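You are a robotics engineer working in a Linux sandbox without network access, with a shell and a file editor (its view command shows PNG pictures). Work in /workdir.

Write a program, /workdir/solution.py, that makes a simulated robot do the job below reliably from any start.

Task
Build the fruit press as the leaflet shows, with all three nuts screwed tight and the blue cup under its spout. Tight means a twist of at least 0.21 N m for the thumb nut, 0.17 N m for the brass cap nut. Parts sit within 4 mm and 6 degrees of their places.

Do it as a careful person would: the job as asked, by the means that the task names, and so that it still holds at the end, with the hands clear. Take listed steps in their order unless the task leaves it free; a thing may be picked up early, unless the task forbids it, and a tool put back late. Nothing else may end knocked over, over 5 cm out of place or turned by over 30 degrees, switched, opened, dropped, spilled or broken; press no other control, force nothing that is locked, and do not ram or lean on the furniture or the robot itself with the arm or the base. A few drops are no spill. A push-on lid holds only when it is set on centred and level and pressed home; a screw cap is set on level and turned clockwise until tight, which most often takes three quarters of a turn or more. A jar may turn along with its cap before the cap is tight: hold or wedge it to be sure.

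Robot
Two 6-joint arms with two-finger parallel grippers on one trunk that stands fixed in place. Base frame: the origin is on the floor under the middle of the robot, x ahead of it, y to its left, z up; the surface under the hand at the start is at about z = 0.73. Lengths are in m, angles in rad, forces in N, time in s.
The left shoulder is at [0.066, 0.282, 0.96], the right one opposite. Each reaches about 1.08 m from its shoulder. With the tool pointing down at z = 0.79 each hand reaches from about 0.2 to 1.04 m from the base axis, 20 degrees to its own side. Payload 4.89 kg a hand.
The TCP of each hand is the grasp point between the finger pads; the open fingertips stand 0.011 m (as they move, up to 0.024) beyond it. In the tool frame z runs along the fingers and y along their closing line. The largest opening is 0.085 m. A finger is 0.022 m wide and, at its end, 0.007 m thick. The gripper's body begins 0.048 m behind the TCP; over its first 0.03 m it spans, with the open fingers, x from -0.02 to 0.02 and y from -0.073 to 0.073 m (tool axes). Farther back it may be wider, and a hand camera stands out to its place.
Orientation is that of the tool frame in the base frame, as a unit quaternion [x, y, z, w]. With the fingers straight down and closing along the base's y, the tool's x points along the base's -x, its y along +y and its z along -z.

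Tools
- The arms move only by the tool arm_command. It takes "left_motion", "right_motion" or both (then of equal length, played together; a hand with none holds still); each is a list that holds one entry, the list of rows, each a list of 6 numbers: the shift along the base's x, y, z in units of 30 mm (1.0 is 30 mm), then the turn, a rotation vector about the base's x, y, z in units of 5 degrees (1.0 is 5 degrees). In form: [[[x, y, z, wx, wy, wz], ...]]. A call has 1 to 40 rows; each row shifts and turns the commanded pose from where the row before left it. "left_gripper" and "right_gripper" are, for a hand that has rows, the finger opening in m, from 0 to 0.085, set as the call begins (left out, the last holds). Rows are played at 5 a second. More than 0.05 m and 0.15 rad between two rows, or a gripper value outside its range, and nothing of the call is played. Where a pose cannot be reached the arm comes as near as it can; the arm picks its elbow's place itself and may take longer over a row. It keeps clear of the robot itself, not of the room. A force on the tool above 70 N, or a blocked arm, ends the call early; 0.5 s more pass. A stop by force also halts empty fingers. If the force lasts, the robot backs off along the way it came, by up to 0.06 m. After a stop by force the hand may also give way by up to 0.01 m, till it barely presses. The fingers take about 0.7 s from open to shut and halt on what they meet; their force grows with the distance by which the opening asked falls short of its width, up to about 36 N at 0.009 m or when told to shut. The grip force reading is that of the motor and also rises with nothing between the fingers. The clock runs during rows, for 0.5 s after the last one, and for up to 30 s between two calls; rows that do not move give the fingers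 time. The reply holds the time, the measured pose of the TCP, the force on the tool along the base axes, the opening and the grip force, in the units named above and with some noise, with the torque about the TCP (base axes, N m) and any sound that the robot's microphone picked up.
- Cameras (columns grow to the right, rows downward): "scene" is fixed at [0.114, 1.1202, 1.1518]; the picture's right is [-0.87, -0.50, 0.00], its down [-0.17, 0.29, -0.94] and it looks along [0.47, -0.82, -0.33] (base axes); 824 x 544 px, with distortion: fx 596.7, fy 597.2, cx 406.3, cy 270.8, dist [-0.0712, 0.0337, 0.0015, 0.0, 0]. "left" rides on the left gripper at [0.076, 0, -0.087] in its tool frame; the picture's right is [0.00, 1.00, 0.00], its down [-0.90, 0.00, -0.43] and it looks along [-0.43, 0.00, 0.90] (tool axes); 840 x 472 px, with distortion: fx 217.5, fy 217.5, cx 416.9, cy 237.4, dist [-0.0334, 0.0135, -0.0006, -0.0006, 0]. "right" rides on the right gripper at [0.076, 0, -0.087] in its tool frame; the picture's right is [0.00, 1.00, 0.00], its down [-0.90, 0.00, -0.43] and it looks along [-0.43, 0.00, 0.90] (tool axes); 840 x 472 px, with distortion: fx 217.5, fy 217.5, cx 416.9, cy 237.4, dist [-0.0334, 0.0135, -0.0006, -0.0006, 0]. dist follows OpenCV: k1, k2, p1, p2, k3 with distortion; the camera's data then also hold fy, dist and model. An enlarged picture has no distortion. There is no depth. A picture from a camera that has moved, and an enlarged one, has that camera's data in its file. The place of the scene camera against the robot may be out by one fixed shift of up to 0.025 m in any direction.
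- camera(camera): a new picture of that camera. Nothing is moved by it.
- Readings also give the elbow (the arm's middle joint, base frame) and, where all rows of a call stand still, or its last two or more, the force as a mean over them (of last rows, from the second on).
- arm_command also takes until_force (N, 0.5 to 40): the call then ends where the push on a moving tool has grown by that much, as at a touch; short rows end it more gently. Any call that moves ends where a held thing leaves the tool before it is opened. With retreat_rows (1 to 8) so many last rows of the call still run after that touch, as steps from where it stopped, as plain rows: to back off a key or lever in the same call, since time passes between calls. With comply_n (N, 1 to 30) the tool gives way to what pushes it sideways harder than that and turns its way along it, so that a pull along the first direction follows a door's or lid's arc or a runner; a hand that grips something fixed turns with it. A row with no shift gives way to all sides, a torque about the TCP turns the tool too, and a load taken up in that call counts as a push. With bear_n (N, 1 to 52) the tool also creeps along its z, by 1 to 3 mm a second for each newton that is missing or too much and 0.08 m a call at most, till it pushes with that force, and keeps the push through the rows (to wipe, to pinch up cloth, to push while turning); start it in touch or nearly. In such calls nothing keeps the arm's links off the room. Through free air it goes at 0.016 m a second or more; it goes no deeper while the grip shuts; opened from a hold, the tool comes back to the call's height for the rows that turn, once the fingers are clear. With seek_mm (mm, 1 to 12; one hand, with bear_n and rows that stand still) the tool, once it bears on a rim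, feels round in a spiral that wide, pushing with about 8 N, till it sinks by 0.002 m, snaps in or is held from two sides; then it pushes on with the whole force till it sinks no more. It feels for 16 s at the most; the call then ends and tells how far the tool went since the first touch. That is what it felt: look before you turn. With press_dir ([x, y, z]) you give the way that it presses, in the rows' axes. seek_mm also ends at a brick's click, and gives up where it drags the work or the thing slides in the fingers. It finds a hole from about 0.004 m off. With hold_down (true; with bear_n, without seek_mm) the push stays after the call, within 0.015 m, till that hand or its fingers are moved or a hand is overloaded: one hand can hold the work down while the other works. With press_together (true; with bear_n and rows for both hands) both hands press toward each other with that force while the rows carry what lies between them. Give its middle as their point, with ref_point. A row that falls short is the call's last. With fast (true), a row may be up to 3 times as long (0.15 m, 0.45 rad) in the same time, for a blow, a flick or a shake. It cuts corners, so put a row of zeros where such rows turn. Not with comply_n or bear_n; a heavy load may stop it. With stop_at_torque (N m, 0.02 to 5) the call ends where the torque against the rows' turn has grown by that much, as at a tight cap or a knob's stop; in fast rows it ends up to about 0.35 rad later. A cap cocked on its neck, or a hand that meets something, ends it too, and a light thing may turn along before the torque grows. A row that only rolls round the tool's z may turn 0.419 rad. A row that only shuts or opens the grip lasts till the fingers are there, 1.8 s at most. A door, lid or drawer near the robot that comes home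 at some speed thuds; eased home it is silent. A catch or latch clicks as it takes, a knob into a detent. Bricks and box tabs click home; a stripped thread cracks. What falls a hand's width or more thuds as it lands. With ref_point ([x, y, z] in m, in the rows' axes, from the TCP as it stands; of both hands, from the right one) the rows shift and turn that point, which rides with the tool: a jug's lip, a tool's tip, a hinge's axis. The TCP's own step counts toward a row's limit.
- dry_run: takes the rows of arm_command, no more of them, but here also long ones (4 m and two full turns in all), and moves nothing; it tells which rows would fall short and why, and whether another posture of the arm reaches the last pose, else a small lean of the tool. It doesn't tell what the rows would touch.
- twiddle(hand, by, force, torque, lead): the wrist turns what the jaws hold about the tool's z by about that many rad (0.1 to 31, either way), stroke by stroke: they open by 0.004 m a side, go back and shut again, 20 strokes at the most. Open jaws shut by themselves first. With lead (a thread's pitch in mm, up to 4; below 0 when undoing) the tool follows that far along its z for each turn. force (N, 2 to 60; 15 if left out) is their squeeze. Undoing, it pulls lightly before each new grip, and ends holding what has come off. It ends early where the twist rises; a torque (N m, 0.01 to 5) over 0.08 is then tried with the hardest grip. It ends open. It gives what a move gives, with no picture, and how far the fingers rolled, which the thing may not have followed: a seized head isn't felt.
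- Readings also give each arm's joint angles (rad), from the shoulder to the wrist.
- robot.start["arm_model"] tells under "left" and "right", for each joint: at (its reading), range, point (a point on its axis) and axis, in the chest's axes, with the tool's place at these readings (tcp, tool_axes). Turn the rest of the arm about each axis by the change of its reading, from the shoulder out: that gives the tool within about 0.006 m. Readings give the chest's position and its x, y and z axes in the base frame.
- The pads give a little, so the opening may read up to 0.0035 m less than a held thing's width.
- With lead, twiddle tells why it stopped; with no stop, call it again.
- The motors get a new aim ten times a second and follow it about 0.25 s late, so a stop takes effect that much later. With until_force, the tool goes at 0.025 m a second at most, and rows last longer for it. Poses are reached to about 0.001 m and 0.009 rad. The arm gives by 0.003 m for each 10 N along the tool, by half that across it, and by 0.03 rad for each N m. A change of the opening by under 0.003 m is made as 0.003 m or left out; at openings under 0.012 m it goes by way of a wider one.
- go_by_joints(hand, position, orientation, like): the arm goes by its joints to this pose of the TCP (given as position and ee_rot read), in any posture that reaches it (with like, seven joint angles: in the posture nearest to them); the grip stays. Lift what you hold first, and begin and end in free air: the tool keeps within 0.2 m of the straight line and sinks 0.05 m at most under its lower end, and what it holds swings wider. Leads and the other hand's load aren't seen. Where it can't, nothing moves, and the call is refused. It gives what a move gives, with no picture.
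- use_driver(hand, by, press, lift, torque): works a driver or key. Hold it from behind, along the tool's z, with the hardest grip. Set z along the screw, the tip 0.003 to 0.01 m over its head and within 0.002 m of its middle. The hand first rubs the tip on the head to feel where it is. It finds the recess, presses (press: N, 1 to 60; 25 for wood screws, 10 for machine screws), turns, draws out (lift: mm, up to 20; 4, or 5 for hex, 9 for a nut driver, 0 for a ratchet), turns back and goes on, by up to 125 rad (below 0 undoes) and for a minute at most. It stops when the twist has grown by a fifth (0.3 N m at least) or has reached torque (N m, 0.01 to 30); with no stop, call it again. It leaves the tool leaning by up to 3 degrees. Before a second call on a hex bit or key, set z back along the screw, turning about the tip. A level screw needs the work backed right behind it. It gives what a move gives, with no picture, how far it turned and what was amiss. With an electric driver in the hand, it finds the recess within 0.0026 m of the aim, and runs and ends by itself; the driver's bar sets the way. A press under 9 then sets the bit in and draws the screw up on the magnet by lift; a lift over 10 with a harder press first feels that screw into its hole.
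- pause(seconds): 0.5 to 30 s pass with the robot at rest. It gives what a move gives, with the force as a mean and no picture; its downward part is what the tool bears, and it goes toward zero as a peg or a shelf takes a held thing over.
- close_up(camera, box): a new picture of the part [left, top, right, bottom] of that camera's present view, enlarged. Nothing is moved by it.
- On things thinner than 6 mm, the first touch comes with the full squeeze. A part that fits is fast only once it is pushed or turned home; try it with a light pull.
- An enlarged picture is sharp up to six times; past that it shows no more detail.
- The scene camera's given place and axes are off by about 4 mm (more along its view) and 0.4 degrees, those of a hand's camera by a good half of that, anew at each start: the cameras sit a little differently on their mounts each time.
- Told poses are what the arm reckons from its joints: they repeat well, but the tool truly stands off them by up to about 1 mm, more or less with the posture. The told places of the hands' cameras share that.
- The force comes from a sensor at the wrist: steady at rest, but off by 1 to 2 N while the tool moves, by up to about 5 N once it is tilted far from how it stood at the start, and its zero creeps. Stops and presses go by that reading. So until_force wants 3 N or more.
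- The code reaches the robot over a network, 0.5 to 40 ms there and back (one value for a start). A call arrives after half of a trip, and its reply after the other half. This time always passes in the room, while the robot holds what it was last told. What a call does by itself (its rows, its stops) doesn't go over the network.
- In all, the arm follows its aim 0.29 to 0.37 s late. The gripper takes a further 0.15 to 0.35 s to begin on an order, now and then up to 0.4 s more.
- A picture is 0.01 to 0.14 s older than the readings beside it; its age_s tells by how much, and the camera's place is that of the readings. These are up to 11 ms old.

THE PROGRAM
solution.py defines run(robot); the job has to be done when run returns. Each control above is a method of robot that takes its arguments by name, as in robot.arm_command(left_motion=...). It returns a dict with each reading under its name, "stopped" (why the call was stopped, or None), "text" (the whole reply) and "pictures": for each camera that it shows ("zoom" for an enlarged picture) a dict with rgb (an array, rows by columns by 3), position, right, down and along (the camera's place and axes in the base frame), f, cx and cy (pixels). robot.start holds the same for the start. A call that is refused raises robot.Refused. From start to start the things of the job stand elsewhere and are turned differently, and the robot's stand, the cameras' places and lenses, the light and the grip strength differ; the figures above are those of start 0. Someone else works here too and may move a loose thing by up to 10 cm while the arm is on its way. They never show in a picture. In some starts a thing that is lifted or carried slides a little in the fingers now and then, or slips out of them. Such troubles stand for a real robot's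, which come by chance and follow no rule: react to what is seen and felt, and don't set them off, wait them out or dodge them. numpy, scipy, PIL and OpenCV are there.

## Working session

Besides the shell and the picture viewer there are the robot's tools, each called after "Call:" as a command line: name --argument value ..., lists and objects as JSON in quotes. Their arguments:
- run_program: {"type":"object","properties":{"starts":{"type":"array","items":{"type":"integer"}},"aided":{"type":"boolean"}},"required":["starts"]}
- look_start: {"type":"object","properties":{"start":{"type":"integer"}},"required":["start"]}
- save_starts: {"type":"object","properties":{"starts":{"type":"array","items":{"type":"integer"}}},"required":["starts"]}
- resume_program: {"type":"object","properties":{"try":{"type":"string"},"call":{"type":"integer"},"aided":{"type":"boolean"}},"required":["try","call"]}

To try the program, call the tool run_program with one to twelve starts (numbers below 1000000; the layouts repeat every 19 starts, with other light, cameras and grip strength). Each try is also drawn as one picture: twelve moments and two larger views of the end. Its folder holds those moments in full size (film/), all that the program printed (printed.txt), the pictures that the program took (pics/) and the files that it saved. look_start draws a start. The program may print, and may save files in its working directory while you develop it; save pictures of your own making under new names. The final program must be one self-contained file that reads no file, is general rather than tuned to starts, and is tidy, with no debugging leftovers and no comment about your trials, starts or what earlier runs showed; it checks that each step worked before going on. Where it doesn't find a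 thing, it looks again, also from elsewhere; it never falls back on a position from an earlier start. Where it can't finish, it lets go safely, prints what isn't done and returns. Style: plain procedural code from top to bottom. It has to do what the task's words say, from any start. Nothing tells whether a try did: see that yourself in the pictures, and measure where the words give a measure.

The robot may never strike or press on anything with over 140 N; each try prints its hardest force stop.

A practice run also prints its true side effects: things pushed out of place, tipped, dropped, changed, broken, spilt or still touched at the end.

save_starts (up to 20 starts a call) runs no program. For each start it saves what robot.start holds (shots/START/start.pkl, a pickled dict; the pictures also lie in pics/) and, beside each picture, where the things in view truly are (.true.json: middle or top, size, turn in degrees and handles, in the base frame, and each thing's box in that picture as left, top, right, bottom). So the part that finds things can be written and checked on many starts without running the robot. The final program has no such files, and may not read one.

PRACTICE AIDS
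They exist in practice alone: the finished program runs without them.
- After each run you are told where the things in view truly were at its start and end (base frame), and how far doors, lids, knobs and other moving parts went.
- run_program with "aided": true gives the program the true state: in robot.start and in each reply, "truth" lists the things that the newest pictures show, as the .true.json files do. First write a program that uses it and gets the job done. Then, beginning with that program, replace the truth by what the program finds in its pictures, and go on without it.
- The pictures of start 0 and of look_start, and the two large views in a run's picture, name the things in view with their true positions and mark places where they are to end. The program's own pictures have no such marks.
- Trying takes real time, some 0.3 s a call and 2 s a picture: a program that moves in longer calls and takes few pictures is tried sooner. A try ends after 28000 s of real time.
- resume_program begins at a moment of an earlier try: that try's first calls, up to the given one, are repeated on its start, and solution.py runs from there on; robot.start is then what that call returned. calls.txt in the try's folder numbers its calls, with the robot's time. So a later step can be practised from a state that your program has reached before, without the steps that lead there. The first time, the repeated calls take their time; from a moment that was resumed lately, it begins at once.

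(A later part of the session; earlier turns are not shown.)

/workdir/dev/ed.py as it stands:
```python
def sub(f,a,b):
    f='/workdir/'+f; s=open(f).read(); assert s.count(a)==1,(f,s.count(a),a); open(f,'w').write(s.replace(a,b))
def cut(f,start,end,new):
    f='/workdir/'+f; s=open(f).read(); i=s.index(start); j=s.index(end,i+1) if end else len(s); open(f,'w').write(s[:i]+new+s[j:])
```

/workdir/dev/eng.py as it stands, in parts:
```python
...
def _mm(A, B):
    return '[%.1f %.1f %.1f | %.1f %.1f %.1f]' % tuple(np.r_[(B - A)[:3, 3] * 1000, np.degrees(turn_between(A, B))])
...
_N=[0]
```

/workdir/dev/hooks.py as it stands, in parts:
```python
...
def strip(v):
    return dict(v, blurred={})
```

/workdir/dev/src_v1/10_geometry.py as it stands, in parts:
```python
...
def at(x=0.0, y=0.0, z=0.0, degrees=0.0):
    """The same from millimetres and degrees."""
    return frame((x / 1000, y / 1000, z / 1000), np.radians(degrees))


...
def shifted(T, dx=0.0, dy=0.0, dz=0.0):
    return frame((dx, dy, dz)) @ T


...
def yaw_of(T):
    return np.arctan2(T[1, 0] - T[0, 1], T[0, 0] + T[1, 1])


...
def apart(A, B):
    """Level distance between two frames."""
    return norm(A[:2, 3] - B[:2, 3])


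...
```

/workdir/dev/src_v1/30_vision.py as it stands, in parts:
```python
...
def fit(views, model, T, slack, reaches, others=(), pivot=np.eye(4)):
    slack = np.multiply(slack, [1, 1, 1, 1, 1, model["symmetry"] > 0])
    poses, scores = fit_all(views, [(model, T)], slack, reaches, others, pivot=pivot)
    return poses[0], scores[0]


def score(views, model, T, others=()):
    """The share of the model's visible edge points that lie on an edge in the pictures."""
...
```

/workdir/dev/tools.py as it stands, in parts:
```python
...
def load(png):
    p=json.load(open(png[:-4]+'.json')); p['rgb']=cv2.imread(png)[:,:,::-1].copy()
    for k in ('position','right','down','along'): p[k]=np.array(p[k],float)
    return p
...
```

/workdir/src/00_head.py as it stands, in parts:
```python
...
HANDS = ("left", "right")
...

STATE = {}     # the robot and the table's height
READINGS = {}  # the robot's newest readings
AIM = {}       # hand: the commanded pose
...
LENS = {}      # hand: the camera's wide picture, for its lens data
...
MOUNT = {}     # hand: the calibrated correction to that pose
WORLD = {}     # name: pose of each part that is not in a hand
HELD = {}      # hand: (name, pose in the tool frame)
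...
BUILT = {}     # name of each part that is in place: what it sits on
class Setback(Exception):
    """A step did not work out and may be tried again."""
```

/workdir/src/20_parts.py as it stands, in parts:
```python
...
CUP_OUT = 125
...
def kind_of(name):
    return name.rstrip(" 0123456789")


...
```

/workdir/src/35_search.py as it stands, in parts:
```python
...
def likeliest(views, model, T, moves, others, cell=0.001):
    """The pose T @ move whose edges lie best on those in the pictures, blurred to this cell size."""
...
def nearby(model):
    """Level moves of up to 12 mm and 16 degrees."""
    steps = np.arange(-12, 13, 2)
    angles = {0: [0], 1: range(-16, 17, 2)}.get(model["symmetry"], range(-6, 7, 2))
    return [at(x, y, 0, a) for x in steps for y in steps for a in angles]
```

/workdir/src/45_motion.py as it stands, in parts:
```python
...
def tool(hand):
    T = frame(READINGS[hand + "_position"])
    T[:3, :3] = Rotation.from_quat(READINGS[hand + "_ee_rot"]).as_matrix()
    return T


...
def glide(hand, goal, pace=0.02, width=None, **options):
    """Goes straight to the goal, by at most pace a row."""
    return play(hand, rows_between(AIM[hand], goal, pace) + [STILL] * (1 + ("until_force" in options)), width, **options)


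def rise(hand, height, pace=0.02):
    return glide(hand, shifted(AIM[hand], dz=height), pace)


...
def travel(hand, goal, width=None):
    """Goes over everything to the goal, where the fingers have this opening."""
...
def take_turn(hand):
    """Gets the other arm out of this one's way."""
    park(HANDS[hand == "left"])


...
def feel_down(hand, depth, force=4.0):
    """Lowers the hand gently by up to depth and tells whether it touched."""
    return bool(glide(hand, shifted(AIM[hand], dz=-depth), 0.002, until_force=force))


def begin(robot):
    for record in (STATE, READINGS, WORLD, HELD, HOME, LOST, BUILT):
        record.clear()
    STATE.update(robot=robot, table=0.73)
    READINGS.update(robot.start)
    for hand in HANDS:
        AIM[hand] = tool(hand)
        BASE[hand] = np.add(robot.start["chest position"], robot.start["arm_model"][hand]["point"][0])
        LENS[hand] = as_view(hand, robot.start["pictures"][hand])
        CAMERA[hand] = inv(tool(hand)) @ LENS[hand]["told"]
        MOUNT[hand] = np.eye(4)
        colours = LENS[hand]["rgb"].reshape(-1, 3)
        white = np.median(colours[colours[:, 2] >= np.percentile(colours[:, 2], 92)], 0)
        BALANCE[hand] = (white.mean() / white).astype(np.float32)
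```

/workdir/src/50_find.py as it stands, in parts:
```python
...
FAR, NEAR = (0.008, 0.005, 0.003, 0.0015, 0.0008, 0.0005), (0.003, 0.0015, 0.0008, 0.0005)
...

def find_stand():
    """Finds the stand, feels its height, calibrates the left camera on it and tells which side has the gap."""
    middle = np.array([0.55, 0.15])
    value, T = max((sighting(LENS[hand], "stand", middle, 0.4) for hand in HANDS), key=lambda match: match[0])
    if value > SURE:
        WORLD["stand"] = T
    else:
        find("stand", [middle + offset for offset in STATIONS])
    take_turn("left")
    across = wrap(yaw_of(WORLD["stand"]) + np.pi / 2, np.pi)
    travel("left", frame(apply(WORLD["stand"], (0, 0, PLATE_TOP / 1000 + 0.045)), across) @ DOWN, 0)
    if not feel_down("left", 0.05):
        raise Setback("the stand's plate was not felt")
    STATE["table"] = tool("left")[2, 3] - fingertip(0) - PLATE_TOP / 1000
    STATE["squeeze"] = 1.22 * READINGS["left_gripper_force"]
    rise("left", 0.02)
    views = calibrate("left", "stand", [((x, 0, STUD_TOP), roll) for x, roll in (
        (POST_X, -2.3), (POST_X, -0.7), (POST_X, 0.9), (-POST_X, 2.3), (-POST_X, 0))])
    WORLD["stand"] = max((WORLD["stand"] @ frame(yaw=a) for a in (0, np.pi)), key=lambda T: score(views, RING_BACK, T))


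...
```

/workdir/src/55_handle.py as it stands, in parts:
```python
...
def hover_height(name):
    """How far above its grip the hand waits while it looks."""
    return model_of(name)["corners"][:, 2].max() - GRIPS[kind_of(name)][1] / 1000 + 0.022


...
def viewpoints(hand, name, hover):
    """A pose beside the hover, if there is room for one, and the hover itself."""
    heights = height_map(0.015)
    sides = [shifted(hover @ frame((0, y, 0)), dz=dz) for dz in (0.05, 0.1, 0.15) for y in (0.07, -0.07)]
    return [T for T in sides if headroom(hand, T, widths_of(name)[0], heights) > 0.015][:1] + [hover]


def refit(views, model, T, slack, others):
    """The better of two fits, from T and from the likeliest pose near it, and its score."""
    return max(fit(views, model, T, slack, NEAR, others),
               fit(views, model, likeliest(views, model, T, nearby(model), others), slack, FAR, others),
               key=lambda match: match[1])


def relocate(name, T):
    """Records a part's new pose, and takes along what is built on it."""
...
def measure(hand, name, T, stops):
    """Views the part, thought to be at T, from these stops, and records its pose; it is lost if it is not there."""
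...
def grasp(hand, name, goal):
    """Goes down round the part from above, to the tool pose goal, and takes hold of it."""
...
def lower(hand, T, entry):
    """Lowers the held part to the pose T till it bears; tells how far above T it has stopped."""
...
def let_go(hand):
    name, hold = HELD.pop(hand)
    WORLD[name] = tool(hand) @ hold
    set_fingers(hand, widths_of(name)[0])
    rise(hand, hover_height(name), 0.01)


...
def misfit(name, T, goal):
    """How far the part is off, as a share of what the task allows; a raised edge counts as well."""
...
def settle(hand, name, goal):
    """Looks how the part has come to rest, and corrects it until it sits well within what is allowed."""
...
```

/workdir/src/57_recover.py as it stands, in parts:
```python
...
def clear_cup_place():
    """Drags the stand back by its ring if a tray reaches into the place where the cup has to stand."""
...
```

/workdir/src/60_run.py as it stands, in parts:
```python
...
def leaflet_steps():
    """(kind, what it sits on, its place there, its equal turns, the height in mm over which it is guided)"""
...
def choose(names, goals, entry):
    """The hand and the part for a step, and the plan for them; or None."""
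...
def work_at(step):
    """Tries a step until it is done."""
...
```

```bash
cd /workdir && cat src/55_handle.py src/57_recover.py src/60_run.py
```

```text
# ---------------------------------------------------------------- taking parts and setting them down

# kind: the grip's offset along the part's y, the fingertips' height, the opening, the width (mm), the turn (degrees)
GRIPS = {
    "stand": (82, 71.5, 26, 8.3, 0),
    "cup": (0, 36, 76, 57, 0),
    "pan": (75.4, 5.5, 16, 5.7, 0),
    "floor": (-57.6, 15.2, 11, 5.7, 0),
    "stave": (0, 66, 22, 9, 0),
    "hoop": (52.7, 10, 26, 17.3, 0),
    "plunger": (0, 68, 48, 32, 0),
    "crossbar": (0, 74, 26, 10.6, 45),
    "thumb nut": (0, 6, 44, 29.8, 0),
    "handwheel": (0, 3.5, 46, 34.7, 45),
    "cap nut": (0, 4, 39, 24.8, 0),
}
LET_GO_ABOVE = {"pan": 0.005, "hoop": 0.005}  # a finger meets the stand's ring or a stave before the part is down
STOPS_ABOVE = {"pan": 0.005, "hoop": 0.011, "thumb nut": 0.007, "cap nut": 0.005, "handwheel": 0.001}  # at most
THREADS = {"thumb nut": (1.25, 0.30), "cap nut": (1.0, 0.25)}  # pitch (mm) and tightening torque (N m)


def widths_of(name):
    """The opening for reaching round the part, and its width in the grip."""
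    return np.divide(GRIPS[kind_of(name)][2:4], 1000)


def grips_of(name):
    """The tool's poses for the grip, in the part's frame.

    The pan is taken between two of its lugs. A finger gets only 6 mm into a slot of the floor; leaning outward puts
    the other one lower on the wall, by as much as lets the squeeze balance the floor's weight. The crossbar is taken
    by the square on its screw, where a slant of the hand adds to its reach."""
    y, tip, _, width, turn = GRIPS[kind_of(name)]
    lean = np.clip((165 / STATE["squeeze"] - 3) / 17, 0.07, 0.24) if name == "floor" else 0
    slants = (0, 0.26, -0.26) if name == "crossbar" else (0,)
    return [at(degrees=bearing) @ at(0, y, tip - 14.5 * lean) @ twist((0, 0, 0, lean, 0, 0))
            @ at(0, 0, 11 * abs(slant), turn + flip) @ twist((0, 0, 0, 0, slant, 0))
            @ at(z=1000 * fingertip(width / 1000)) @ DOWN
            for bearing in {"pan": (-36, 36), "crossbar": (0, 90)}.get(name, (0,))
            for flip in (0, 180) for slant in slants]


def equal_turns(name):
    return turns(1 if name == "stand" else model_of(name)["symmetry"] or 24)


def hover_height(name):
    """How far above its grip the hand waits while it looks."""
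    return model_of(name)["corners"][:, 2].max() - GRIPS[kind_of(name)][1] / 1000 + 0.022


def on_press(T):
    return bool(T[2, 3] > STATE["table"] + 0.05)


def ranked(hand, name, poses, grip, lift):
    """(cost, index) of the part's poses at which this grip has room, the easiest first."""
    maps = [height_map(margin, name, *list(BUILT) * on_press(poses[0])) for margin in (0.002, 0.005, 0.012)]
    options = []
    for k, T in enumerate(poses):
        T = shifted(T @ grip, dz=LET_GO_ABOVE.get(name, 0) * on_press(T))
        tight = [headroom(hand, T, widths_of(name)[0], heights) < 0 for heights in maps]
        if not tight[0] and arm_points(hand, shifted(T, dz=lift)) is not None:
            lean, roll = posture(hand, T)
            options.append((abs(roll) + 12 * norm(lean) + 3 * tight[1] + 1.5 * tight[2], k))
    return sorted(options)


def plan(hand, name, start, goals, entry):
    """The easiest way for this hand from start to one of the goals: (pose, grip, the goal's index) or None."""
    sources = [start @ turn for turn in equal_turns(name)]
    ways = []
    for grip in grips_of(name):
        picks = ranked(hand, name, sources, grip, hover_height(name))
        places = ranked(hand, name, goals, grip, entry + 0.025) if picks else []
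        ways += [(a + b, sources[i], grip, j) for a, i in picks[:2] for b, j in places[:2]]
    for _, source, grip, j in sorted(ways, key=lambda way: way[0]):
        if route(hand, shifted(source @ grip, dz=0.03), shifted(goals[j] @ grip, dz=entry + 0.025),
                 widths_of(name)[1], (name, inv(grip))):
            return source, grip, j
    return None


def viewpoints(hand, name, hover):
    """A pose beside the hover, if there is room for one, and the hover itself."""
    heights = height_map(0.015)
    sides = [shifted(hover @ frame((0, y, 0)), dz=dz) for dz in (0.05, 0.1, 0.15) for y in (0.07, -0.07)]
    return [T for T in sides if headroom(hand, T, widths_of(name)[0], heights) > 0.015][:1] + [hover]


def refit(views, model, T, slack, others):
    """The better of two fits, from T and from the likeliest pose near it, and its score."""
    return max(fit(views, model, T, slack, NEAR, others),
               fit(views, model, likeliest(views, model, T, nearby(model), others), slack, FAR, others),
               key=lambda match: match[1])


def relocate(name, T):
    """Records a part's new pose, and takes along what is built on it."""
    move = T @ inv(WORLD[name])
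    WORLD[name] = T
    for other, support in BUILT.items():
        if support == name and other != "cup":
            relocate(other, move @ WORLD[other])


def measure(hand, name, T, stops):
    """Views the part, thought to be at T, from these stops, and records its pose; it is lost if it is not there."""
    model, others = model_of(name), scenery(name)
    views = []
    for stop in stops:
        if norm(stop - AIM[hand]) > 0.01:
            travel(hand, stop, widths_of(name)[0])
        views.append(look_at(hand, name, T))
    found, quality = refit(views, model, T, FREE, others)
    note("  measured", name, _mm(T, found), quality, "z", (found[2, 3] - STATE["table"]) * 1000)
    if tilt_of(found) * model["corners"][:, 0].max() < 0.001:
        found, quality = fit(views, model, frame(found[:3, 3], yaw_of(found)), UPRIGHT, NEAR[1:], others)
        note("  levelled", _mm(T, found), quality)
    keep("m" + name, views, [(model, found)], others)
    if quality < FOUND or score(views[-1:], model, found, others) < 0.8 * FOUND:
        LOST[name] = WORLD.pop(name)[:2, 3]
        raise Setback(f"the {kind_of(name)} is not where it should be")
    WORLD[name] = found
    return found


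def grasp(hand, name, goal):
    """Goes down round the part from above, to the tool pose goal, and takes hold of it."""
    glide(hand, shifted(goal, dz=hover_height(name) - 0.017))
    glide(hand, shifted(goal, dz=-0.0012 * (name == "floor")), 0.004, until_force=4)
    note("  at grip", _mm(goal, tool(hand)))
    if tool(hand)[2, 3] > goal[2, 3] + 0.003:
        glide(hand, shifted(goal, dz=hover_height(name)))
        raise Setback(f"the fingers did not get round the {kind_of(name)}")
    set_fingers(hand, squeezed(name))
    if abs(opening(hand) - widths_of(name)[1] + 0.001) > 0.0035:
        set_fingers(hand, widths_of(name)[0])
        glide(hand, shifted(goal, dz=hover_height(name)), 0.01)
        raise Setback(f"the fingers did not close well on the {kind_of(name)}")
    HELD[hand] = (name, frame((inv(tool(hand)) @ goal)[:3, 3] * (1, 0, 1)) @ inv(goal) @ WORLD.pop(name))


def grip_pose(name, T, grip):
    return shifted(T @ grip, dz=LET_GO_ABOVE.get(name, 0) * on_press(T))


def pick(hand, name, source, grip):
    """Looks at the part once more and takes hold of it."""
    take_turn(hand)
    T = measure(hand, name, source, viewpoints(hand, name, shifted(source @ grip, dz=hover_height(name))))
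    if not on_press(T):
        HOME[name] = T
    grasp(hand, name, grip_pose(name, T, grip))


def measure_hold(hand):
    """Finds anew how the part sits in the fingers, where it may have slid or sagged."""
    name, hold = HELD[hand]
    model, before, others = model_of(name), tool(hand) @ hold, scenery()
    views = [look(hand, np.vstack([apply(shifted(before, dz=dz), model["corners"]) for dz in (0, -0.008)]))]
    pinch = inv(hold) @ frame((0, 0, 0.015))
    sag = 0.06 * (GRIPS[kind_of(name)][0] != 0)
    slack = (0.001, 0.001, 0.003, sag, 0.05, 0.04 * (kind_of(name) != "stave"))
    slides = [pinch @ twist((0, 0, dz, rx, ry, 0)) @ inv(pinch) for dz in np.arange(-2, 13) * 0.001
              for rx in np.unique(np.arange(-7, 8) * sag / 2) for ry in np.arange(-4, 5) * 0.035]
    T, quality = fit(views, model, before, slack, NEAR, others, pinch)
    slid, better = fit(views, model, likeliest(views, model, before, slides, others, 0.0007), slack, NEAR, others, pinch)
    note("  hold", _mm(before, T), quality, _mm(before, slid), better)
    HELD[hand] = (name, inv(tool(hand)) @ (slid if better > quality + 0.05 else T))
    keep("hold" + name, views, [(model, tool(hand) @ HELD[hand][1])], others)


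def carry(hand, T):
    """Brings the held part to this pose and sees how it sits in the fingers there."""
    travel(hand, T @ inv(HELD[hand][1]))
    measure_hold(hand)


def lower(hand, T, entry):
    """Lowers the held part to the pose T till it bears; tells how far above T it has stopped."""
    name, hold = HELD[hand]
    goal = T @ inv(hold)
    for height in (entry + 0.012, entry + 0.004):
        if tool(hand)[2, 3] > goal[2, 3] + height:
            glide(hand, shifted(goal, dz=height))
    glide(hand, shifted(goal, dz=-0.006), 0.003, until_force=4 if name in ("cup", "hoop") else 10)
    note("  down", _mm(goal, tool(hand)))
    return tool(hand)[2, 3] - goal[2, 3]


def let_go(hand):
    name, hold = HELD.pop(hand)
    WORLD[name] = tool(hand) @ hold
    set_fingers(hand, widths_of(name)[0])
    rise(hand, hover_height(name), 0.01)


def sight_support(hand, support, place):
    """Finds anew where the support is, while the held part hangs over its place on it."""
    name, hold = HELD[hand]
    corners = model_of(name)["corners"]
    foot = apply(WORLD[support] @ place, corners[corners[:, 2] < 0.025])
    views = [look_at(hand, support, WORLD[support]),
             look(hand, np.vstack([foot + offset for offset in rod(0.02, -0.01, 0.01, sides=4)]))]
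    model, others = model_of(support), scenery(support)
    if name in ("hoop", "plunger"):
        model, others = BASKET, scenery(support, *(part for part in BUILT if kind_of(part) == "stave"))
    others.append((model_of(name), tool(hand) @ hold))
    T, quality = refit(views, model, WORLD[support], (0.002, 0.002, 0, 0, 0, 0.01), others)
    note("  support", support, _mm(WORLD[support], T), quality)
    keep("set" + name, views, [(model, T), others[-1]], others[:-1])
    if quality < 0.8 * FOUND:
        raise Setback(f"the {support} is not where it should be")
    relocate(support, T)


def set_on(hand, support, place, entry):
    """Lowers the held part to its place, which is given in the support's frame."""
    name = HELD[hand][0]
    for x, y in ((0, 0), (0, 0), (1, 0), (-1, 0), (0, 1), (0, -1)):
        carry(hand, shifted(WORLD[support] @ place, dz=entry + 0.025))
        if name != "cup":
            sight_support(hand, support, place)
        if lower(hand, WORLD[support] @ place @ at(x, y), entry) < STOPS_ABOVE.get(kind_of(name), 0) + 0.0025:
            return
    raise Setback(f"the {kind_of(name)} does not go down to its place")


def misfit(name, T, goal):
    """How far the part is off, as a share of what the task allows; a raised edge counts as well."""
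    corners = model_of(name)["corners"]
    middle = (0, 0, corners[:, 2].max() / 2)
    raised = (apply(T, corners) - apply(frame(goal[:3, 3], yaw_of(T)), corners))[:, 2].max()
    angle = norm(turn_between(T, goal)) if model_of(name)["symmetry"] else tilt_of(T)
    return max(norm(apply(T, middle) - apply(goal, middle)) / 0.004, angle / np.radians(6), raised / 0.005)


def regrip(hand, name):
    """Takes a part that is nearly in place again, by its highest side; returns the turn by which it then counts."""
    T = WORLD[name]
    ways = [(cost - 1000 * (T @ turn @ grip)[2, 3], turn, grip) for grip in grips_of(name)
            for cost, k in ranked(hand, name, [T @ turn for turn in equal_turns(name)], grip, 0.03)
            for turn in [equal_turns(name)[k]]]
    if not ways:
        raise Setback(f"the {kind_of(name)} cannot be taken again")
    _, turn, grip = min(ways, key=lambda way: way[0])
    target = grip_pose(name, T @ turn, grip)
    WORLD[name] = T @ turn
    travel(hand, shifted(target, dz=hover_height(name)), widths_of(name)[0])
    grasp(hand, name, target)
    return turn


def nudge(hand, name, goal):
    """Sets a part right that is nearly in place. A hoop that has caught on a stave is drawn out over it."""
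    T = WORLD[name]
    turn = regrip(hand, name)
    goal = frame(goal[:3, 3], yaw_of(goal if model_of(name)["symmetry"] else T)) @ turn
    hold = HELD[hand][1]
    rise(hand, 0.002)
    if name == "hoop" and tilt_of(T) > 0.015:
        glide(hand, shifted(AIM[hand], *(goal @ at(y=2) - tool(hand) @ hold)[:2, 3]), 0.002)
        lower(hand, goal @ at(y=2), 0.01)
    glide(hand, shifted(goal @ inv(hold), dz=0.002), 0.003, until_force=10)
    lower(hand, goal, 0.01)
    let_go(hand)
    WORLD[name] = WORLD[name] @ inv(turn)


def settle(hand, name, goal):
    """Looks how the part has come to rest, and corrects it until it sits well within what is allowed."""
    for allowed in (0.55, 0.6, 0.7, 0.8, 0.9):
        error = misfit(name, measure(hand, name, goal, viewpoints(hand, name, AIM[hand])[::-1]), goal)
        note("  misfit", name, error)
        if error < allowed:
            WORLD[name] = frame(np.r_[WORLD[name][:2, 3], goal[2, 3]], yaw_of(WORLD[name]))
            return
        if error > 3 or allowed == 0.9:
            break
        nudge(hand, name, goal)
    raise Setback(f"the {kind_of(name)} has not come to rest in its place")


def twiddle(hand, pitch, torque):
    """Turns a nut on, or off with a pitch below 0, until something stops it; returns what did."""
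    for _ in range(5):
        stopped = call("twiddle", hand=hand, by=31 * np.sign(pitch), force=25, torque=torque, lead=pitch)["stopped"]
        AIM[hand] = tool(hand)
        if stopped:
            break
    return stopped or ""


def screw(hand, goal):
    """Turns the held nut down until it is tight on its seat; one that binds on the way is taken off again."""
    name, hold = HELD.pop(hand)
    pitch, torque = THREADS[kind_of(name)]
    for _ in range(3):
        tight = "torque asked" in twiddle(hand, pitch, torque)
        HELD[hand] = (name, hold)
        let_go(hand)
        T = measure(hand, name, WORLD[name], viewpoints(hand, name, AIM[hand])[::-1])
        note("  nut", tight, _mm(goal, T))
        seated = apart(T, goal) < 0.003 and T[2, 3] < goal[2, 3] + 0.002
        if tight and seated:
            return
        if apart(T, goal) > 0.003:
            break
        regrip(hand, name)
        name, hold = HELD.pop(hand)
        if tight:
            twiddle(hand, -pitch, 2 * torque)
            HELD[hand] = (name, hold)
            break
    raise Setback(f"the {kind_of(name)} has not come down tight on its seat")


# ---------------------------------------------------------------- making room and mending mishaps

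def radius_of(name):
    return norm(model_of(name)["corners"][:, :2], axis=1).max()


def free_spot(name, near, suits):
    """A pose on bare table or tray, close to near, that has room for the part and for which suits is true."""
    outline = ConvexHull([T[:2, 3] for T in HOME.values()]).equations
    grid = np.stack(np.meshgrid(np.arange(0.3, 1.0, 0.025), np.arange(-0.6, 0.95, 0.025)), -1).reshape(-1, 2)
    heights = height_map(radius_of(name) + 0.03, name)[cells(grid)]
    spots = grid[(heights < STATE["table"] + 0.001) & ((grid @ outline[:, :2].T + outline[:, 2]).max(1) < 0)]
    middle = view = None
    for spot in sorted(spots, key=lambda spot: norm(spot - near)):
        if not suits(frame(np.r_[spot, STATE["table"]])):
            continue
        if view is None or norm(spot - middle) > 0.09:
            middle, view = spot, look_over(hand_near(spot), spot, 0.19)
        radius = radius_of(name) + 0.015
        rgb, x, y, _ = top_view(view, spot, STATE["table"], radius, 0.002)
        wood = coloured(rgb, "wood")[np.hypot(x - spot[0], y - spot[1]) < radius].mean()
        note("  spot", spot, wood)
        if not 0.02 < wood < 0.98:
            return frame(np.r_[spot, STATE["table"] + TRAY_TOP * (wood < 0.5)])
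    raise Setback(f"there is no free spot for the {kind_of(name)}")


def set_down(hand, T):
    """Stands the held part on the table or a tray, in the pose T."""
    carry(hand, shifted(T, dz=0.045))
    lower(hand, T, 0.02)
    let_go(hand)


def hand_over(name, goals, entry):
    """Has one hand set the part down where the other can take it on to one of the goals."""
    for giver, taker in (HANDS, HANDS[::-1]):
        if any(ranked(taker, name, goals, grip, entry + 0.025) for grip in grips_of(name)):
            if plan(giver, name, WORLD[name], [WORLD[name]], 0.02):
                break
    else:
        raise Setback(f"neither hand can bring the {kind_of(name)} to its place")

    def suits(T):
        return (all(arm_points(hand, pointing_down(hand, T[:3, 3] + (0, 0, 0.18))) is not None for hand in HANDS)
                and plan(taker, name, T, goals, entry) and plan(giver, name, WORLD[name], [T], 0.02))

    spot = free_spot(name, WORLD[name][:2, 3], suits)
    source, grip, _ = plan(giver, name, WORLD[name], [spot], 0.02)
    pick(giver, name, source, grip)
    rise(giver, 0.03, 0.008)
    set_down(giver, spot)


def clear_cup_place():
    """Drags the stand back by its ring if a tray reaches into the place where the cup has to stand."""
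    for _ in range(3):
        place = WORLD["stand"] @ at(y=-CUP_OUT)
        view = look_over("left", place[:2, 3], 0.07, 0.27)
        rgb, x, y, _ = top_view(view, place[:2, 3], STATE["table"] + TRAY_TOP, 0.05, 0.001)
        tray = cv2.medianBlur(coloured(rgb, "grey").astype(np.float32), 5) > 0.6
        across, back, _ = apply(inv(place), np.c_[x[tray], y[tray], x[tray]]).T
        inside = (np.hypot(across, back) < 0.0275) & (back < 0)
        keep("room", [view], [(model_of("cup"), place)])
        depth = (back[inside] + np.sqrt(0.0275 ** 2 - across[inside] ** 2)).max(initial=0)
        if depth < 0.001:
            return
        note("  tray reaches in by", depth * 1000)
        way = plan("left", "stand", WORLD["stand"], [WORLD["stand"]], 0.1)
        if not way:
            break
        pick("left", "stand", *way[:2])
        glide("left", shifted(AIM["left"], *place[:2, 1] * (depth + 0.009)), 0.003)
        let_go("left")
        measure("left", "stand", WORLD["stand"], viewpoints("left", "stand", AIM["left"])[::-1])
        WORLD["stand"] = frame(np.r_[WORLD["stand"][:2, 3], STATE["table"]], yaw_of(WORLD["stand"]))
    raise Setback("the cup's place could not be cleared")


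def put_back(hand):
    """Sets the held part down where it last stood."""
    name = HELD[hand][0]
    homes = [HOME[name] @ turn for turn in equal_turns(name)]
    options = ranked(hand, name, homes, inv(HELD[hand][1]), 0.05)
    if not options:
        raise Setback(f"the {kind_of(name)} cannot be put back")
    set_down(hand, homes[options[0][1]])


def tidy_up():
    """Empties the hands and finds what has gone missing."""
    for hand in list(HELD):
        put_back(hand)
    for name, spot in list(LOST.items()):
        find(name, [spot] + stations())
        note("  found again", name, WORLD[name][:3, 3] * 1000)
        del LOST[name]


# ---------------------------------------------------------------- the leaflet's steps

def leaflet_steps():
    """(kind, what it sits on, its place there, its equal turns, the height in mm over which it is guided)"""
    slots = (90, 54, 126, 18, 162, 198, 342, 234, 306, 270)
    return [("cup", "stand", at(y=-CUP_OUT, degrees=90), 2, 0),
            ("pan", "stand", at(z=PLATE_TOP), 1, 10.5),
            ("floor", "pan", at(z=PAN_FLOOR), 1, 9),
            *[("stave", "floor", at(degrees=a - 90) @ at(y=SLOT_RADIUS, z=SLOT_FLOOR), 2, 17) for a in slots],
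            ("hoop", "floor", at(z=HOOP_SEAT), 10, 17),
            ("plunger", "floor", at(z=21), 24, 74),
            ("crossbar", "stand", at(z=POST_TOP), 2, 32),
            *[("thumb nut", "crossbar", at(x=x, z=20.3), 24, 12) for x in (-POST_X, POST_X)],
            ("handwheel", "crossbar", at(z=72.5), 4, 28),
            ("cap nut", "crossbar", at(z=88), 24, 11)]


def choose(names, goals, entry):
    """The hand and the part for a step, and the plan for them; or None."""
    for hand in HANDS:
        for name in names:
            way = plan(hand, name, WORLD[name], goals, entry)
            if way:
                return hand, name, *way
    return None


def install(kind, support, place, count, entry):
    """Brings one part of this kind to its place."""
    if kind == "cup" and "pan" not in BUILT:
        clear_cup_place()
    entry /= 1000
    places = [place @ turn for turn in turns(count)]
    goals = [WORLD[support] @ place for place in places]
    names = sorted((name for name in WORLD if kind_of(name) == kind and name not in BUILT),
                   key=lambda name: (not on_press(WORLD[name]), norm(WORLD[name][:3, 3] - BASE["left"])))
    choice = choose(names, goals, entry)
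    if not choice:
        hand_over(names[0], goals, entry)
        choice = choose(names, goals, entry)
    if not choice:
        raise Setback(f"the {kind} is still out of reach")
    hand, name, source, grip, k = choice
    note("==", name, hand, "call", _N[0], "rolls", posture(hand, source @ grip)[1], posture(hand, goals[k] @ grip)[1])
    pick(hand, name, source, grip)
    rise(hand, 0.03, 0.008)
    set_on(hand, support, places[k], entry)
    if kind in THREADS:
        screw(hand, WORLD[support] @ places[k])
    else:
        let_go(hand)
        settle(hand, name, WORLD[support] @ places[k])
    WORLD[name] = WORLD[name] @ inv(turns(count)[k])
    BUILT[name] = support


def work_at(step):
    """Tries a step until it is done."""
    for _ in range(6):
        try:
            tidy_up()
            install(*step)
            return
        except (Setback, STATE["robot"].Refused) as setback:
            print(f"Setback: {setback}.")
            note("SETBACK", setback, "call", _N[0])
    raise Setback(f"the {step[0]} could not be put in place")


def run(robot):
    begin(robot)
    survey()
    for step in leaflet_steps():
        work_at(step)
    for hand in HANDS:
        park(hand)
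```

```bash
cd /workdir && cat dev/build.py dev/hooks.py dev/x_steps.py dev/cfg.json dev/lg.sh dev/ed.py dev/eng.py; ls dev runs
```

```text
import sys,glob
src=''.join(open(f).read() for f in sorted(glob.glob('/workdir/src/[0-8]*.py')))
extra=''.join(open('/workdir/dev/'+f).read() for f in sys.argv[1:])
open('/workdir/solution.py','w').write(src+extra)
compile(src+extra,'solution.py','exec'); print(len(src.split('\n')),'lines')


# ================= dev hooks
import pickle as _pk, time as _time, os as _os, json as _json, traceback as _tb
_LOG = open('log.txt', 'w', buffering=1)
_N = [0]
_T0 = _time.time()
def note(*a):
    t = ' '.join(str(np.round(x, 2) if isinstance(x, (float, np.floating, np.ndarray)) else x) for x in a)
    _LOG.write(' ' + t.strip() if t.startswith('      resid') else '\n' + t); _LOG.flush()
def _mm(A, B):
    return '[%.1f %.1f %.1f | %.1f %.1f %.1f]' % tuple(np.r_[(B - A)[:3, 3] * 1000, np.degrees(turn_between(A, B))])
_call = call
def call(control, **a):
    r = _call(control, **a); _N[0] += 1
    if control not in ('close_up', 'camera'):
        h = a.get('hand') or ('left' if 'left_motion' in a else 'right')
        o = {k: (round(v, 4) if isinstance(v, float) else v) for k, v in a.items() if 'motion' not in k}
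        note('    #%d %.0fs %s %s n=%d' % (_N[0], r['time'], control[:3], h[0], len(a.get(h + '_motion', [[]])[0])), o or '', r[h + '_position'], 'F', r[h + '_wrist_force'], 'w', str(r[h + '_width']), str(r[h + '_gripper_force']), (r['stopped'] or '').replace('the force on the tool changed by as much as was asked', 'TOUCH').split('; the commanded')[0][:260],
             *[l for l in r['text'].split('\n') if 'sound' in l or 'hear' in l or (control == 'twiddle' and not l.startswith(('left_', 'right_', 'chest', 'time', 'left j', 'right j')))])
    return r
exec(open('/workdir/dev/draw.py').read())
def keep(tag, views, things, others=()):
    _os.makedirs('ov', exist_ok=True)
    for k, v in enumerate(views):
        cv2.imwrite('ov/%04d_%s_%d.jpg' % (_N[0], tag.replace(' ', ''), k), overlay(v, list(things), others, crop=False), [1, 85])
def strip(v):
    return dict(v, blurred={})

_RECORDS = ('READINGS', 'AIM', 'BASE', 'LENS', 'BALANCE', 'CAMERA', 'MOUNT', 'WORLD', 'HELD', 'HOME', 'LOST', 'BUILT')
def _save(k):
    d = {n: globals()[n] for n in _RECORDS if n != 'READINGS'}; d['LENS'] = {h: strip(v) for h, v in LENS.items()}
    d['STATE'] = {a: b for a, b in STATE.items() if a != 'robot'}; d['N'] = _N[0]
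    _pk.dump(d, open('state%02d.pkl' % k, 'wb'))
    note('STEP', k, 'after call', _N[0], 'real', round(_time.time() - _T0))
def run(robot):
    cfg = _json.load(open('/workdir/dev/cfg.json')); first = 0
    try:
        if 'arm_model' in robot.start and robot.start['time'] < 0.1:
            begin(robot); survey()
            for n, T in WORLD.items():
                if 'holder' not in n and n[:5] != 'stave': note(n, np.round(T[:3, 3], 4).tolist(), np.degrees(yaw_of(T)))
            note('table', STATE['table'] * 1000, *[_mm(np.eye(4), MOUNT[h]) for h in HANDS])
        else:
            first = cfg['first']; d = _pk.load(open('/workdir/runs/%s/state%02d.pkl' % (cfg['from'], first), 'rb'))
            for n in _RECORDS[1:-1]: globals()[n].update(d.get(n, {}))
            BUILT.update(d['BUILT'] if isinstance(d['BUILT'], dict) else {n: {'pan': 'stand', 'cup': 'stand', 'floor': 'pan', 'crossbar': 'stand'}.get(n, 'floor' if kind_of(n) in ('stave', 'hoop', 'plunger') else 'crossbar') for n in d['BUILT']}); STATE.update(d['STATE'], robot=robot); READINGS.update(robot.start); _N[0] = d['N']
            for h in HANDS:
                if norm((AIM[h] - tool(h))[:3, 3]) > 0.0015: AIM[h] = tool(h)
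        exec(cfg.get('pre', ''), globals()); k = first - 1
        for k, step in list(enumerate(leaflet_steps()))[first:cfg['last'] + 1]:
            _save(k); work_at(step)
        _save(k + 1)
        if cfg['last'] >= 19:
            for hand in HANDS: park(hand)
        if cfg.get('post'): exec(open('/workdir/dev/' + cfg['post']).read(), globals())
    except Exception:
        note('FAIL', _tb.format_exc())
{"first":13,"last":15,"from":"027_start20"}
#!/bin/bash
# lg.sh RUNGLOB [from-regex [lines [filter]]]
d=$(ls -d /workdir/runs/$1* | tail -1)
sed -e 's/stopped in row \([0-9]*\) ([a-z]* hand): /@\1 /' -e "s/{'\(left\|right\)_gripper': \([0-9.]*\)}/g\2/" -e "s/{'until_force': \([0-9]*\)}/u\1/" -e 's/^ *//' -e 's/, /,/g' -e 's/ arm / /' $d/log.txt | grep -E "${4:-.}" | grep -E -m1 -A${3:-40} "${2:-.}" | cut -c1-${W:-170}
def sub(f,a,b):
    f='/workdir/'+f; s=open(f).read(); assert s.count(a)==1,(f,s.count(a),a); open(f,'w').write(s.replace(a,b))
def cut(f,start,end,new):
    f='/workdir/'+f; s=open(f).read(); i=s.index(start); j=s.index(end,i+1) if end else len(s); open(f,'w').write(s[:i]+new+s[j:])
import sys; sys.path.insert(0,'/workdir/dev')
from tools import *
for f in sorted(glob.glob('/workdir/src/[0-8]*.py')): exec(compile(open(f).read(),f,'exec'))
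STATE["table"]=0.73
BALANCE.update(left=np.ones(3,"f"),right=np.ones(3,"f"))
MOUNT.update({'left':np.eye(4),'right':np.eye(4)})
def note(*a): print(*a)
def mkview(p,hand=None):
    v=dict(p); T=np.eye(4); T[:3,:3]=Rotation.from_matrix(np.c_[p['right'],p['down'],p['along']]).as_matrix(); T[:3,3]=p['position']
    v['told']=T; v['blurred']={}; v['fingers']=[]
    if hand: v['hand']=hand
    return v
exec(open('/workdir/dev/draw.py').read())
def restore(run,k):
    d=pickle.load(open(glob.glob('/workdir/runs/%03d_*'%run)[0]+'/state%02d.pkl'%k,'rb'))
    for n in ('AIM','BASE','LENS','BALANCE','CAMERA','MOUNT','WORLD','HELD','HOME','LOST'): globals()[n].clear(); globals()[n].update(d.get(n,{}))
    BUILT.clear(); BUILT.update(d['BUILT'] if isinstance(d['BUILT'],dict) else {n:'' for n in d['BUILT']}); STATE.update(d['STATE']); return d
def pview(run,n,hand='left',width=85):
    v=mkview(load(glob.glob('/workdir/runs/%03d_*'%run)[0]+'/pics/%03d_zoom.png'%n),hand)
    v['fingers']=[(hand_shape(width),v['told']@inv(CAMERA[hand]))]; return v
def _mm(A, B):
    return '[%.1f %.1f %.1f | %.1f %.1f %.1f]' % tuple(np.r_[(B - A)[:3, 3] * 1000, np.degrees(turn_between(A, B))])
def rdir(run): return glob.glob('/workdir/runs/%s*'%run)[0]
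def restore(run,k):
    d=pickle.load(open(rdir(run)+'/state%02d.pkl'%k,'rb'))
    for n in ('AIM','BASE','LENS','BALANCE','CAMERA','MOUNT','WORLD','HELD','HOME','LOST'): globals()[n].clear(); globals()[n].update(d.get(n,{}))
    BUILT.clear(); BUILT.update(d['BUILT'] if isinstance(d['BUILT'],dict) else {n:'' for n in d['BUILT']}); STATE.update(d['STATE']); return d
def pview(run,n,hand='left',width=85):
    v=mkview(load(rdir(run)+'/pics/%03d_zoom.png'%n),hand)
    v['fingers']=[(hand_shape(width),v['told']@inv(CAMERA[hand]))]; return v
def mm(A,B): return _mm(A,B)
def keep(*a): pass
_N=[0]
dev:
D17.pkl
F2.pkl
L17.pkl
S17.pkl
base0.py
build.py
cfg.json
draw.py
ed.py
eng.py
fit2.py
fit3.py
fit4.py
fitL.py
fitR.py
hooks.py
lg.sh
mem.txt
mont.py
names.py
p_floor.py
p_hoop.py
p_hoop2.py
p_hoop3.py
p_hoop4.py
p_small.py
shapefit.py
src_v1
t_cal.py
t_col.py
t_cup.py
t_plan.py
t_reach.py
t_search.py
t_surv.py
tools.py
x_gather.py
x_grip.py
x_reach.py
x_shapes.py
x_steps.py

runs:
002_start0
003_start4
004_start4
005_start4
006_start17
007_start17
008_start17
009_start0
009_start1
009_start13
010_start17
011_start17
012_start17
013_start17
014_start17
015_start17
016_start17
017_start17
018_start17
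019_start17
020_start17
021_start17
022_start17
023_start17
024_start17
025_start17
026_start17
027_start19
027_start20
027_start21
027_start22
027_start23
027_start24
027_start25
027_start28
028_start20
029_start20
030_start20
031_start20
032_start20
033_start22
034_start20
```

```bash
cd /workdir && cat > /tmp/e.py <<'EOF'
import sys; sys.path.insert(0,'/workdir/dev')
from ed import *
cut('src/55_handle.py','def refit(','def relocate(','''def refit(views, model, T, slack, others):
    """The fit from T or, if that is clearly better, from the likeliest pose near it; and its score."""
    close = fit(views, model, T, slack, NEAR, others)
    wide = fit(views, model, likeliest(views, model, T, nearby(model), others), slack, FAR, others)
    return wide if wide[1] > close[1] + 0.04 else close


''')
sub('src/55_handle.py','options.append((abs(roll) + 12 * norm(lean)','options.append((abs(roll - STATE["roll"]) + 12 * norm(lean)')
sub('src/45_motion.py','STATE.update(robot=robot, table=0.73)','STATE.update(robot=robot, table=0.73, roll=0.0, hands=HANDS)')
sub('src/00_head.py',"STATE = {}     # the robot and the table's height","STATE = {}     # the robot, the table's height, the full squeeze, and the wrist roll and hand that are preferred")
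sub('src/50_find.py','''    find_stand()
    left, middle''','''    for hand in HANDS:
        if tool(hand)[2, 3] < STATE["table"] + 0.25:
            rise(hand, STATE["table"] + 0.3 - tool(hand)[2, 3])
    WORLD.clear()
    find_stand()
    left, middle''')
sub('src/60_run.py','''    for hand in HANDS:
        for name in names:''','''    for hand in STATE["hands"]:
        for name in names:''')
sub('src/60_run.py','''    if kind == "cup" and "pan" not in BUILT:
        clear_cup_place()
''','')
cut('src/60_run.py','def work_at(',None,'''def check_cup():
    """Looks whether the cup still stands under the spout, and else brings it back in from the front."""
    goals = [WORLD["stand"] @ at(y=-CUP_OUT, degrees=a) for a in (90, 270)]
    choice = choose(["cup"], goals, 0)
    if not choice:
        raise Setback("the cup is out of reach")
    hand, _, source, grip, k = choice
    take_turn(hand)
    T = measure(hand, "cup", source, viewpoints(hand, "cup", shifted(source @ grip, dz=hover_height("cup"))))
    note("  cup misfit", misfit("cup", T, goals[k]))
    if misfit("cup", T, goals[k]) < 0.7:
        return
    grasp(hand, "cup", T @ grip)
    rise(hand, STATE["table"] + 0.01 - T[2, 3], 0.005)
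    goal = shifted(goals[k] @ inv(HELD[hand][1]), dz=0.01)
    if apart(T, goals[k]) > 0.04:
        travel(hand, shifted(goal, *WORLD["stand"][:2, 1] * -0.045))
    glide(hand, goal, 0.005, until_force=5)
    lower(hand, goals[k], 0)
    let_go(hand)
    settle(hand, "cup", goals[k])


def persist(action, *arguments):
    """Tries an action until it works, in the later tries with other wrist rolls and the other hand first."""
    for roll, order in ((0, 1), (0, 1), (1.3, 1), (0, -1), (-1.3, 1), (0, 1), (1.3, -1)):
        STATE.update(roll=roll, hands=HANDS[::order])
        try:
            tidy_up()
            action(*arguments)
            return True
        except (Setback, STATE["robot"].Refused) as setback:
            print(f"Setback: {setback}.")
            note("SETBACK", setback, "call", _N[0])
    return False


def withdraw(hand):
    """Lets go of what is still held, where something bears it, and takes the hand away."""
    for action in (put_back, put_down_here, park):
        try:
            if hand in HELD or action is park:
                action(hand)
        except (Setback, STATE["robot"].Refused) as setback:
            print(f"Setback: {setback}.")


def run(robot):
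    begin(robot)
    jobs = [("finding the parts", survey), ("clearing the cup's place", clear_cup_place),
            *[(f"fitting the {step[0]}", install, *step) for step in leaflet_steps()], ("checking the cup", check_cup)]
    while jobs and persist(*jobs[0][1:]):
        jobs.pop(0)
    for hand in HANDS:
        withdraw(hand)
    print("Not done: " + ", ".join(job[0] for job in jobs) if jobs else "The press is built.")
''')
sub('src/57_recover.py','def tidy_up():','''def put_down_here(hand):
    if feel_down(hand, 0.19, 6) or feel_down(hand, 0.19, 6):
        let_go(hand)


def tidy_up():''')
EOF
python /tmp/e.py && cat > dev/x_steps.py <<'EOF'

_RECORDS = ('READINGS', 'AIM', 'BASE', 'LENS', 'BALANCE', 'CAMERA', 'MOUNT', 'WORLD', 'HELD', 'HOME', 'LOST', 'BUILT')
def _save(k):
    d = {n: globals()[n] for n in _RECORDS if n != 'READINGS'}; d['LENS'] = {h: strip(v) for h, v in LENS.items()}
    d['STATE'] = {a: b for a, b in STATE.items() if a != 'robot'}; d['N'] = _N[0]
    _pk.dump(d, open('state%s.pkl' % (k if isinstance(k, str) else '%02d' % k), 'wb'))
    if not isinstance(k, str): note('STEP', k, 'after call', _N[0], 'real', round(_time.time() - _T0))
_note = note
def note(*a):
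    _note(*a)
    if a and isinstance(a[0], str) and a[0] == 'SETBACK': _save('S%d' % _N[0])
def run(robot):
    cfg = _json.load(open('/workdir/dev/cfg.json')); first = 0
    try:
        if 'arm_model' in robot.start and robot.start['time'] < 0.1:
            begin(robot); assert persist(survey)
            for n, T in WORLD.items():
                if 'holder' not in n and n[:5] != 'stave': note(n, np.round(T[:3, 3], 4).tolist(), np.degrees(yaw_of(T)))
            note('table', STATE['table'] * 1000, *[_mm(np.eye(4), MOUNT[h]) for h in HANDS])
            _save('C'); assert persist(clear_cup_place)
        else:
            first = cfg['first']; d = _pk.load(open('/workdir/runs/%s/state%s.pkl' % (cfg['from'], cfg.get('state', '%02d' % first)), 'rb'))
            for n in _RECORDS[1:-1]: globals()[n].update(d.get(n, {}))
            BUILT.update(d['BUILT'] if isinstance(d['BUILT'], dict) else {n: {'pan': 'stand', 'cup': 'stand', 'floor': 'pan', 'crossbar': 'stand'}.get(n, 'floor' if kind_of(n) in ('stave', 'hoop', 'plunger') else 'crossbar') for n in d['BUILT']}); STATE.update(d['STATE'], robot=robot, roll=0.0, hands=HANDS); READINGS.update(robot.start); _N[0] = d['N']
            for h in HANDS:
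                if norm((AIM[h] - tool(h))[:3, 3]) > 0.0015: AIM[h] = tool(h)
        exec(cfg.get('pre', ''), globals()); k = first - 1
        for k, step in list(enumerate(leaflet_steps()))[first:cfg['last'] + 1]:
            _save(k)
            if not persist(install, *step):
                note('GIVEUP', k, step[0]); print('GIVEUP', k)
                for hand in HANDS: withdraw(hand)
                return
        _save(k + 1)
        if cfg['last'] >= 19:
            note('DONE', persist(check_cup))
            for hand in HANDS: withdraw(hand)
        if cfg.get('post'): exec(open('/workdir/dev/' + cfg['post']).read(), globals())
    except Exception:
        note('FAIL', _tb.format_exc())
EOF
sed -i 's/^STATE\["table"\]=0.73/STATE.update(table=0.73,roll=0.0,hands=HANDS)/' dev/eng.py
sed -i "s#d=pickle.load(open(rdir(run)+'/state%02d.pkl'%k,'rb'))#d=pickle.load(open(rdir(run)+'/state%s.pkl'%(k if isinstance(k,str) else '%02d'%k),'rb'))#" dev/eng.py
echo '{"first":16,"last":19,"from":"034_start20"}' > dev/cfg.json; python dev/build.py hooks.py x_steps.py; python dev/names.py; grep STEP runs/034_start20/log.txt; tail -2 runs/034_start20/calls.txt; nproc; df -h /workdir | tail -1; du -sh runs
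```

```text
1481 lines
UNDEFINED keep overlay
unused globals ['run']
long lines [190, 716, 1116, 1500, 1506, 1526, 1530, 1532]
STEP 13 after call 302 real 0
STEP 14 after call 351 real 121
STEP 15 after call 372 real 159
STEP 16 after call 393 real 206
392 638.1 s arm_command
393 638.1 s close_up
2
/dev/vda        252G  3.1G   79G   4% /
1.5G	runs
```

Call:
resume_program --try "034_start20" --call 393

```text
start 20: the program ran to its end; ended at 1060 s after 50 calls; force stops 0; side effects: none; picture: runs/035_start20/film.png
truly, at the start (base frame, m): fruit press stand middle [0.671, 0.154, 0.846], turned -92.0 degrees; tasting cup middle [0.515, 0.35, 0.762], turned -90.0 degrees; juice pan middle [0.712, 0.533, 0.746], turned -90.0 degrees; basket floor middle [0.542, 0.553, 0.745], turned -90.0 degrees; wooden stave middle [0.521, -0.053, 0.779], turned -94.0 degrees; wooden stave middle [0.518, -0.109, 0.779], turned -94.0 degrees; wooden stave middle [0.514, -0.165, 0.779], turned -94.0 degrees; wooden stave middle [0.51, -0.22, 0.779], turned -94.0 degrees; wooden stave middle [0.507, -0.276, 0.779], turned -94.0 degrees; wooden stave middle [0.591, -0.057, 0.779], turned -94.0 degrees; wooden stave middle [0.588, -0.113, 0.779], turned -94.0 degrees; wooden stave middle [0.584, -0.169, 0.779], turned -94.0 degrees; wooden stave middle [0.58, -0.225, 0.779], turned -94.0 degrees; wooden stave middle [0.577, -0.281, 0.779], turned -94.0 degrees; basket hoop middle [0.615, 0.377, 0.745], turned -90.0 degrees; press plunger middle [0.757, 0.37, 0.78], turned -90.0 degrees
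truly, at the end (base frame, m): fruit press stand middle [0.671, 0.154, 0.846], turned -92.0 degrees; tasting cup middle [0.547, 0.159, 0.757], turned -107.0 degrees; juice pan middle [0.65, 0.155, 0.811], turned -92.0 degrees; basket floor middle [0.671, 0.154, 0.814], turned 160.0 degrees; wooden stave middle [0.722, 0.152, 0.853], turned -92.0 degrees; wooden stave middle [0.711, 0.123, 0.853], turned 53.0 degrees; wooden stave middle [0.685, 0.106, 0.853], turned 18.0 degrees; wooden stave middle [0.657, 0.202, 0.853], turned 17.0 degrees; wooden stave middle [0.632, 0.185, 0.853], turned 53.0 degrees; wooden stave middle [0.713, 0.182, 0.853], turned -55.0 degrees; wooden stave middle [0.688, 0.201, 0.853], turned -20.0 degrees; wooden stave middle [0.655, 0.107, 0.853], turned -20.0 degrees; wooden stave middle [0.63, 0.125, 0.853], turned -56.0 degrees; wooden stave middle [0.621, 0.156, 0.853], turned -92.0 degrees; basket hoop middle [0.672, 0.154, 0.891], turned -161.0 degrees; press plunger middle [0.671, 0.154, 0.87], turned -111.0 degrees
Setback: the left arm has no way there.
Setback: the left arm has no way there.
Setback: the left arm has no way there.
Setback: there is no free spot for the handwheel.
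Setback: there is no free spot for the handwheel.
Setback: there is no free spot for the handwheel.
Setback: there is no free spot for the handwheel.
Setback: there is no free spot for the handwheel.
Setback: there is no free spot for the handwheel.
Setback: there is no free spot for the handwheel.
GIVEUP 18
```

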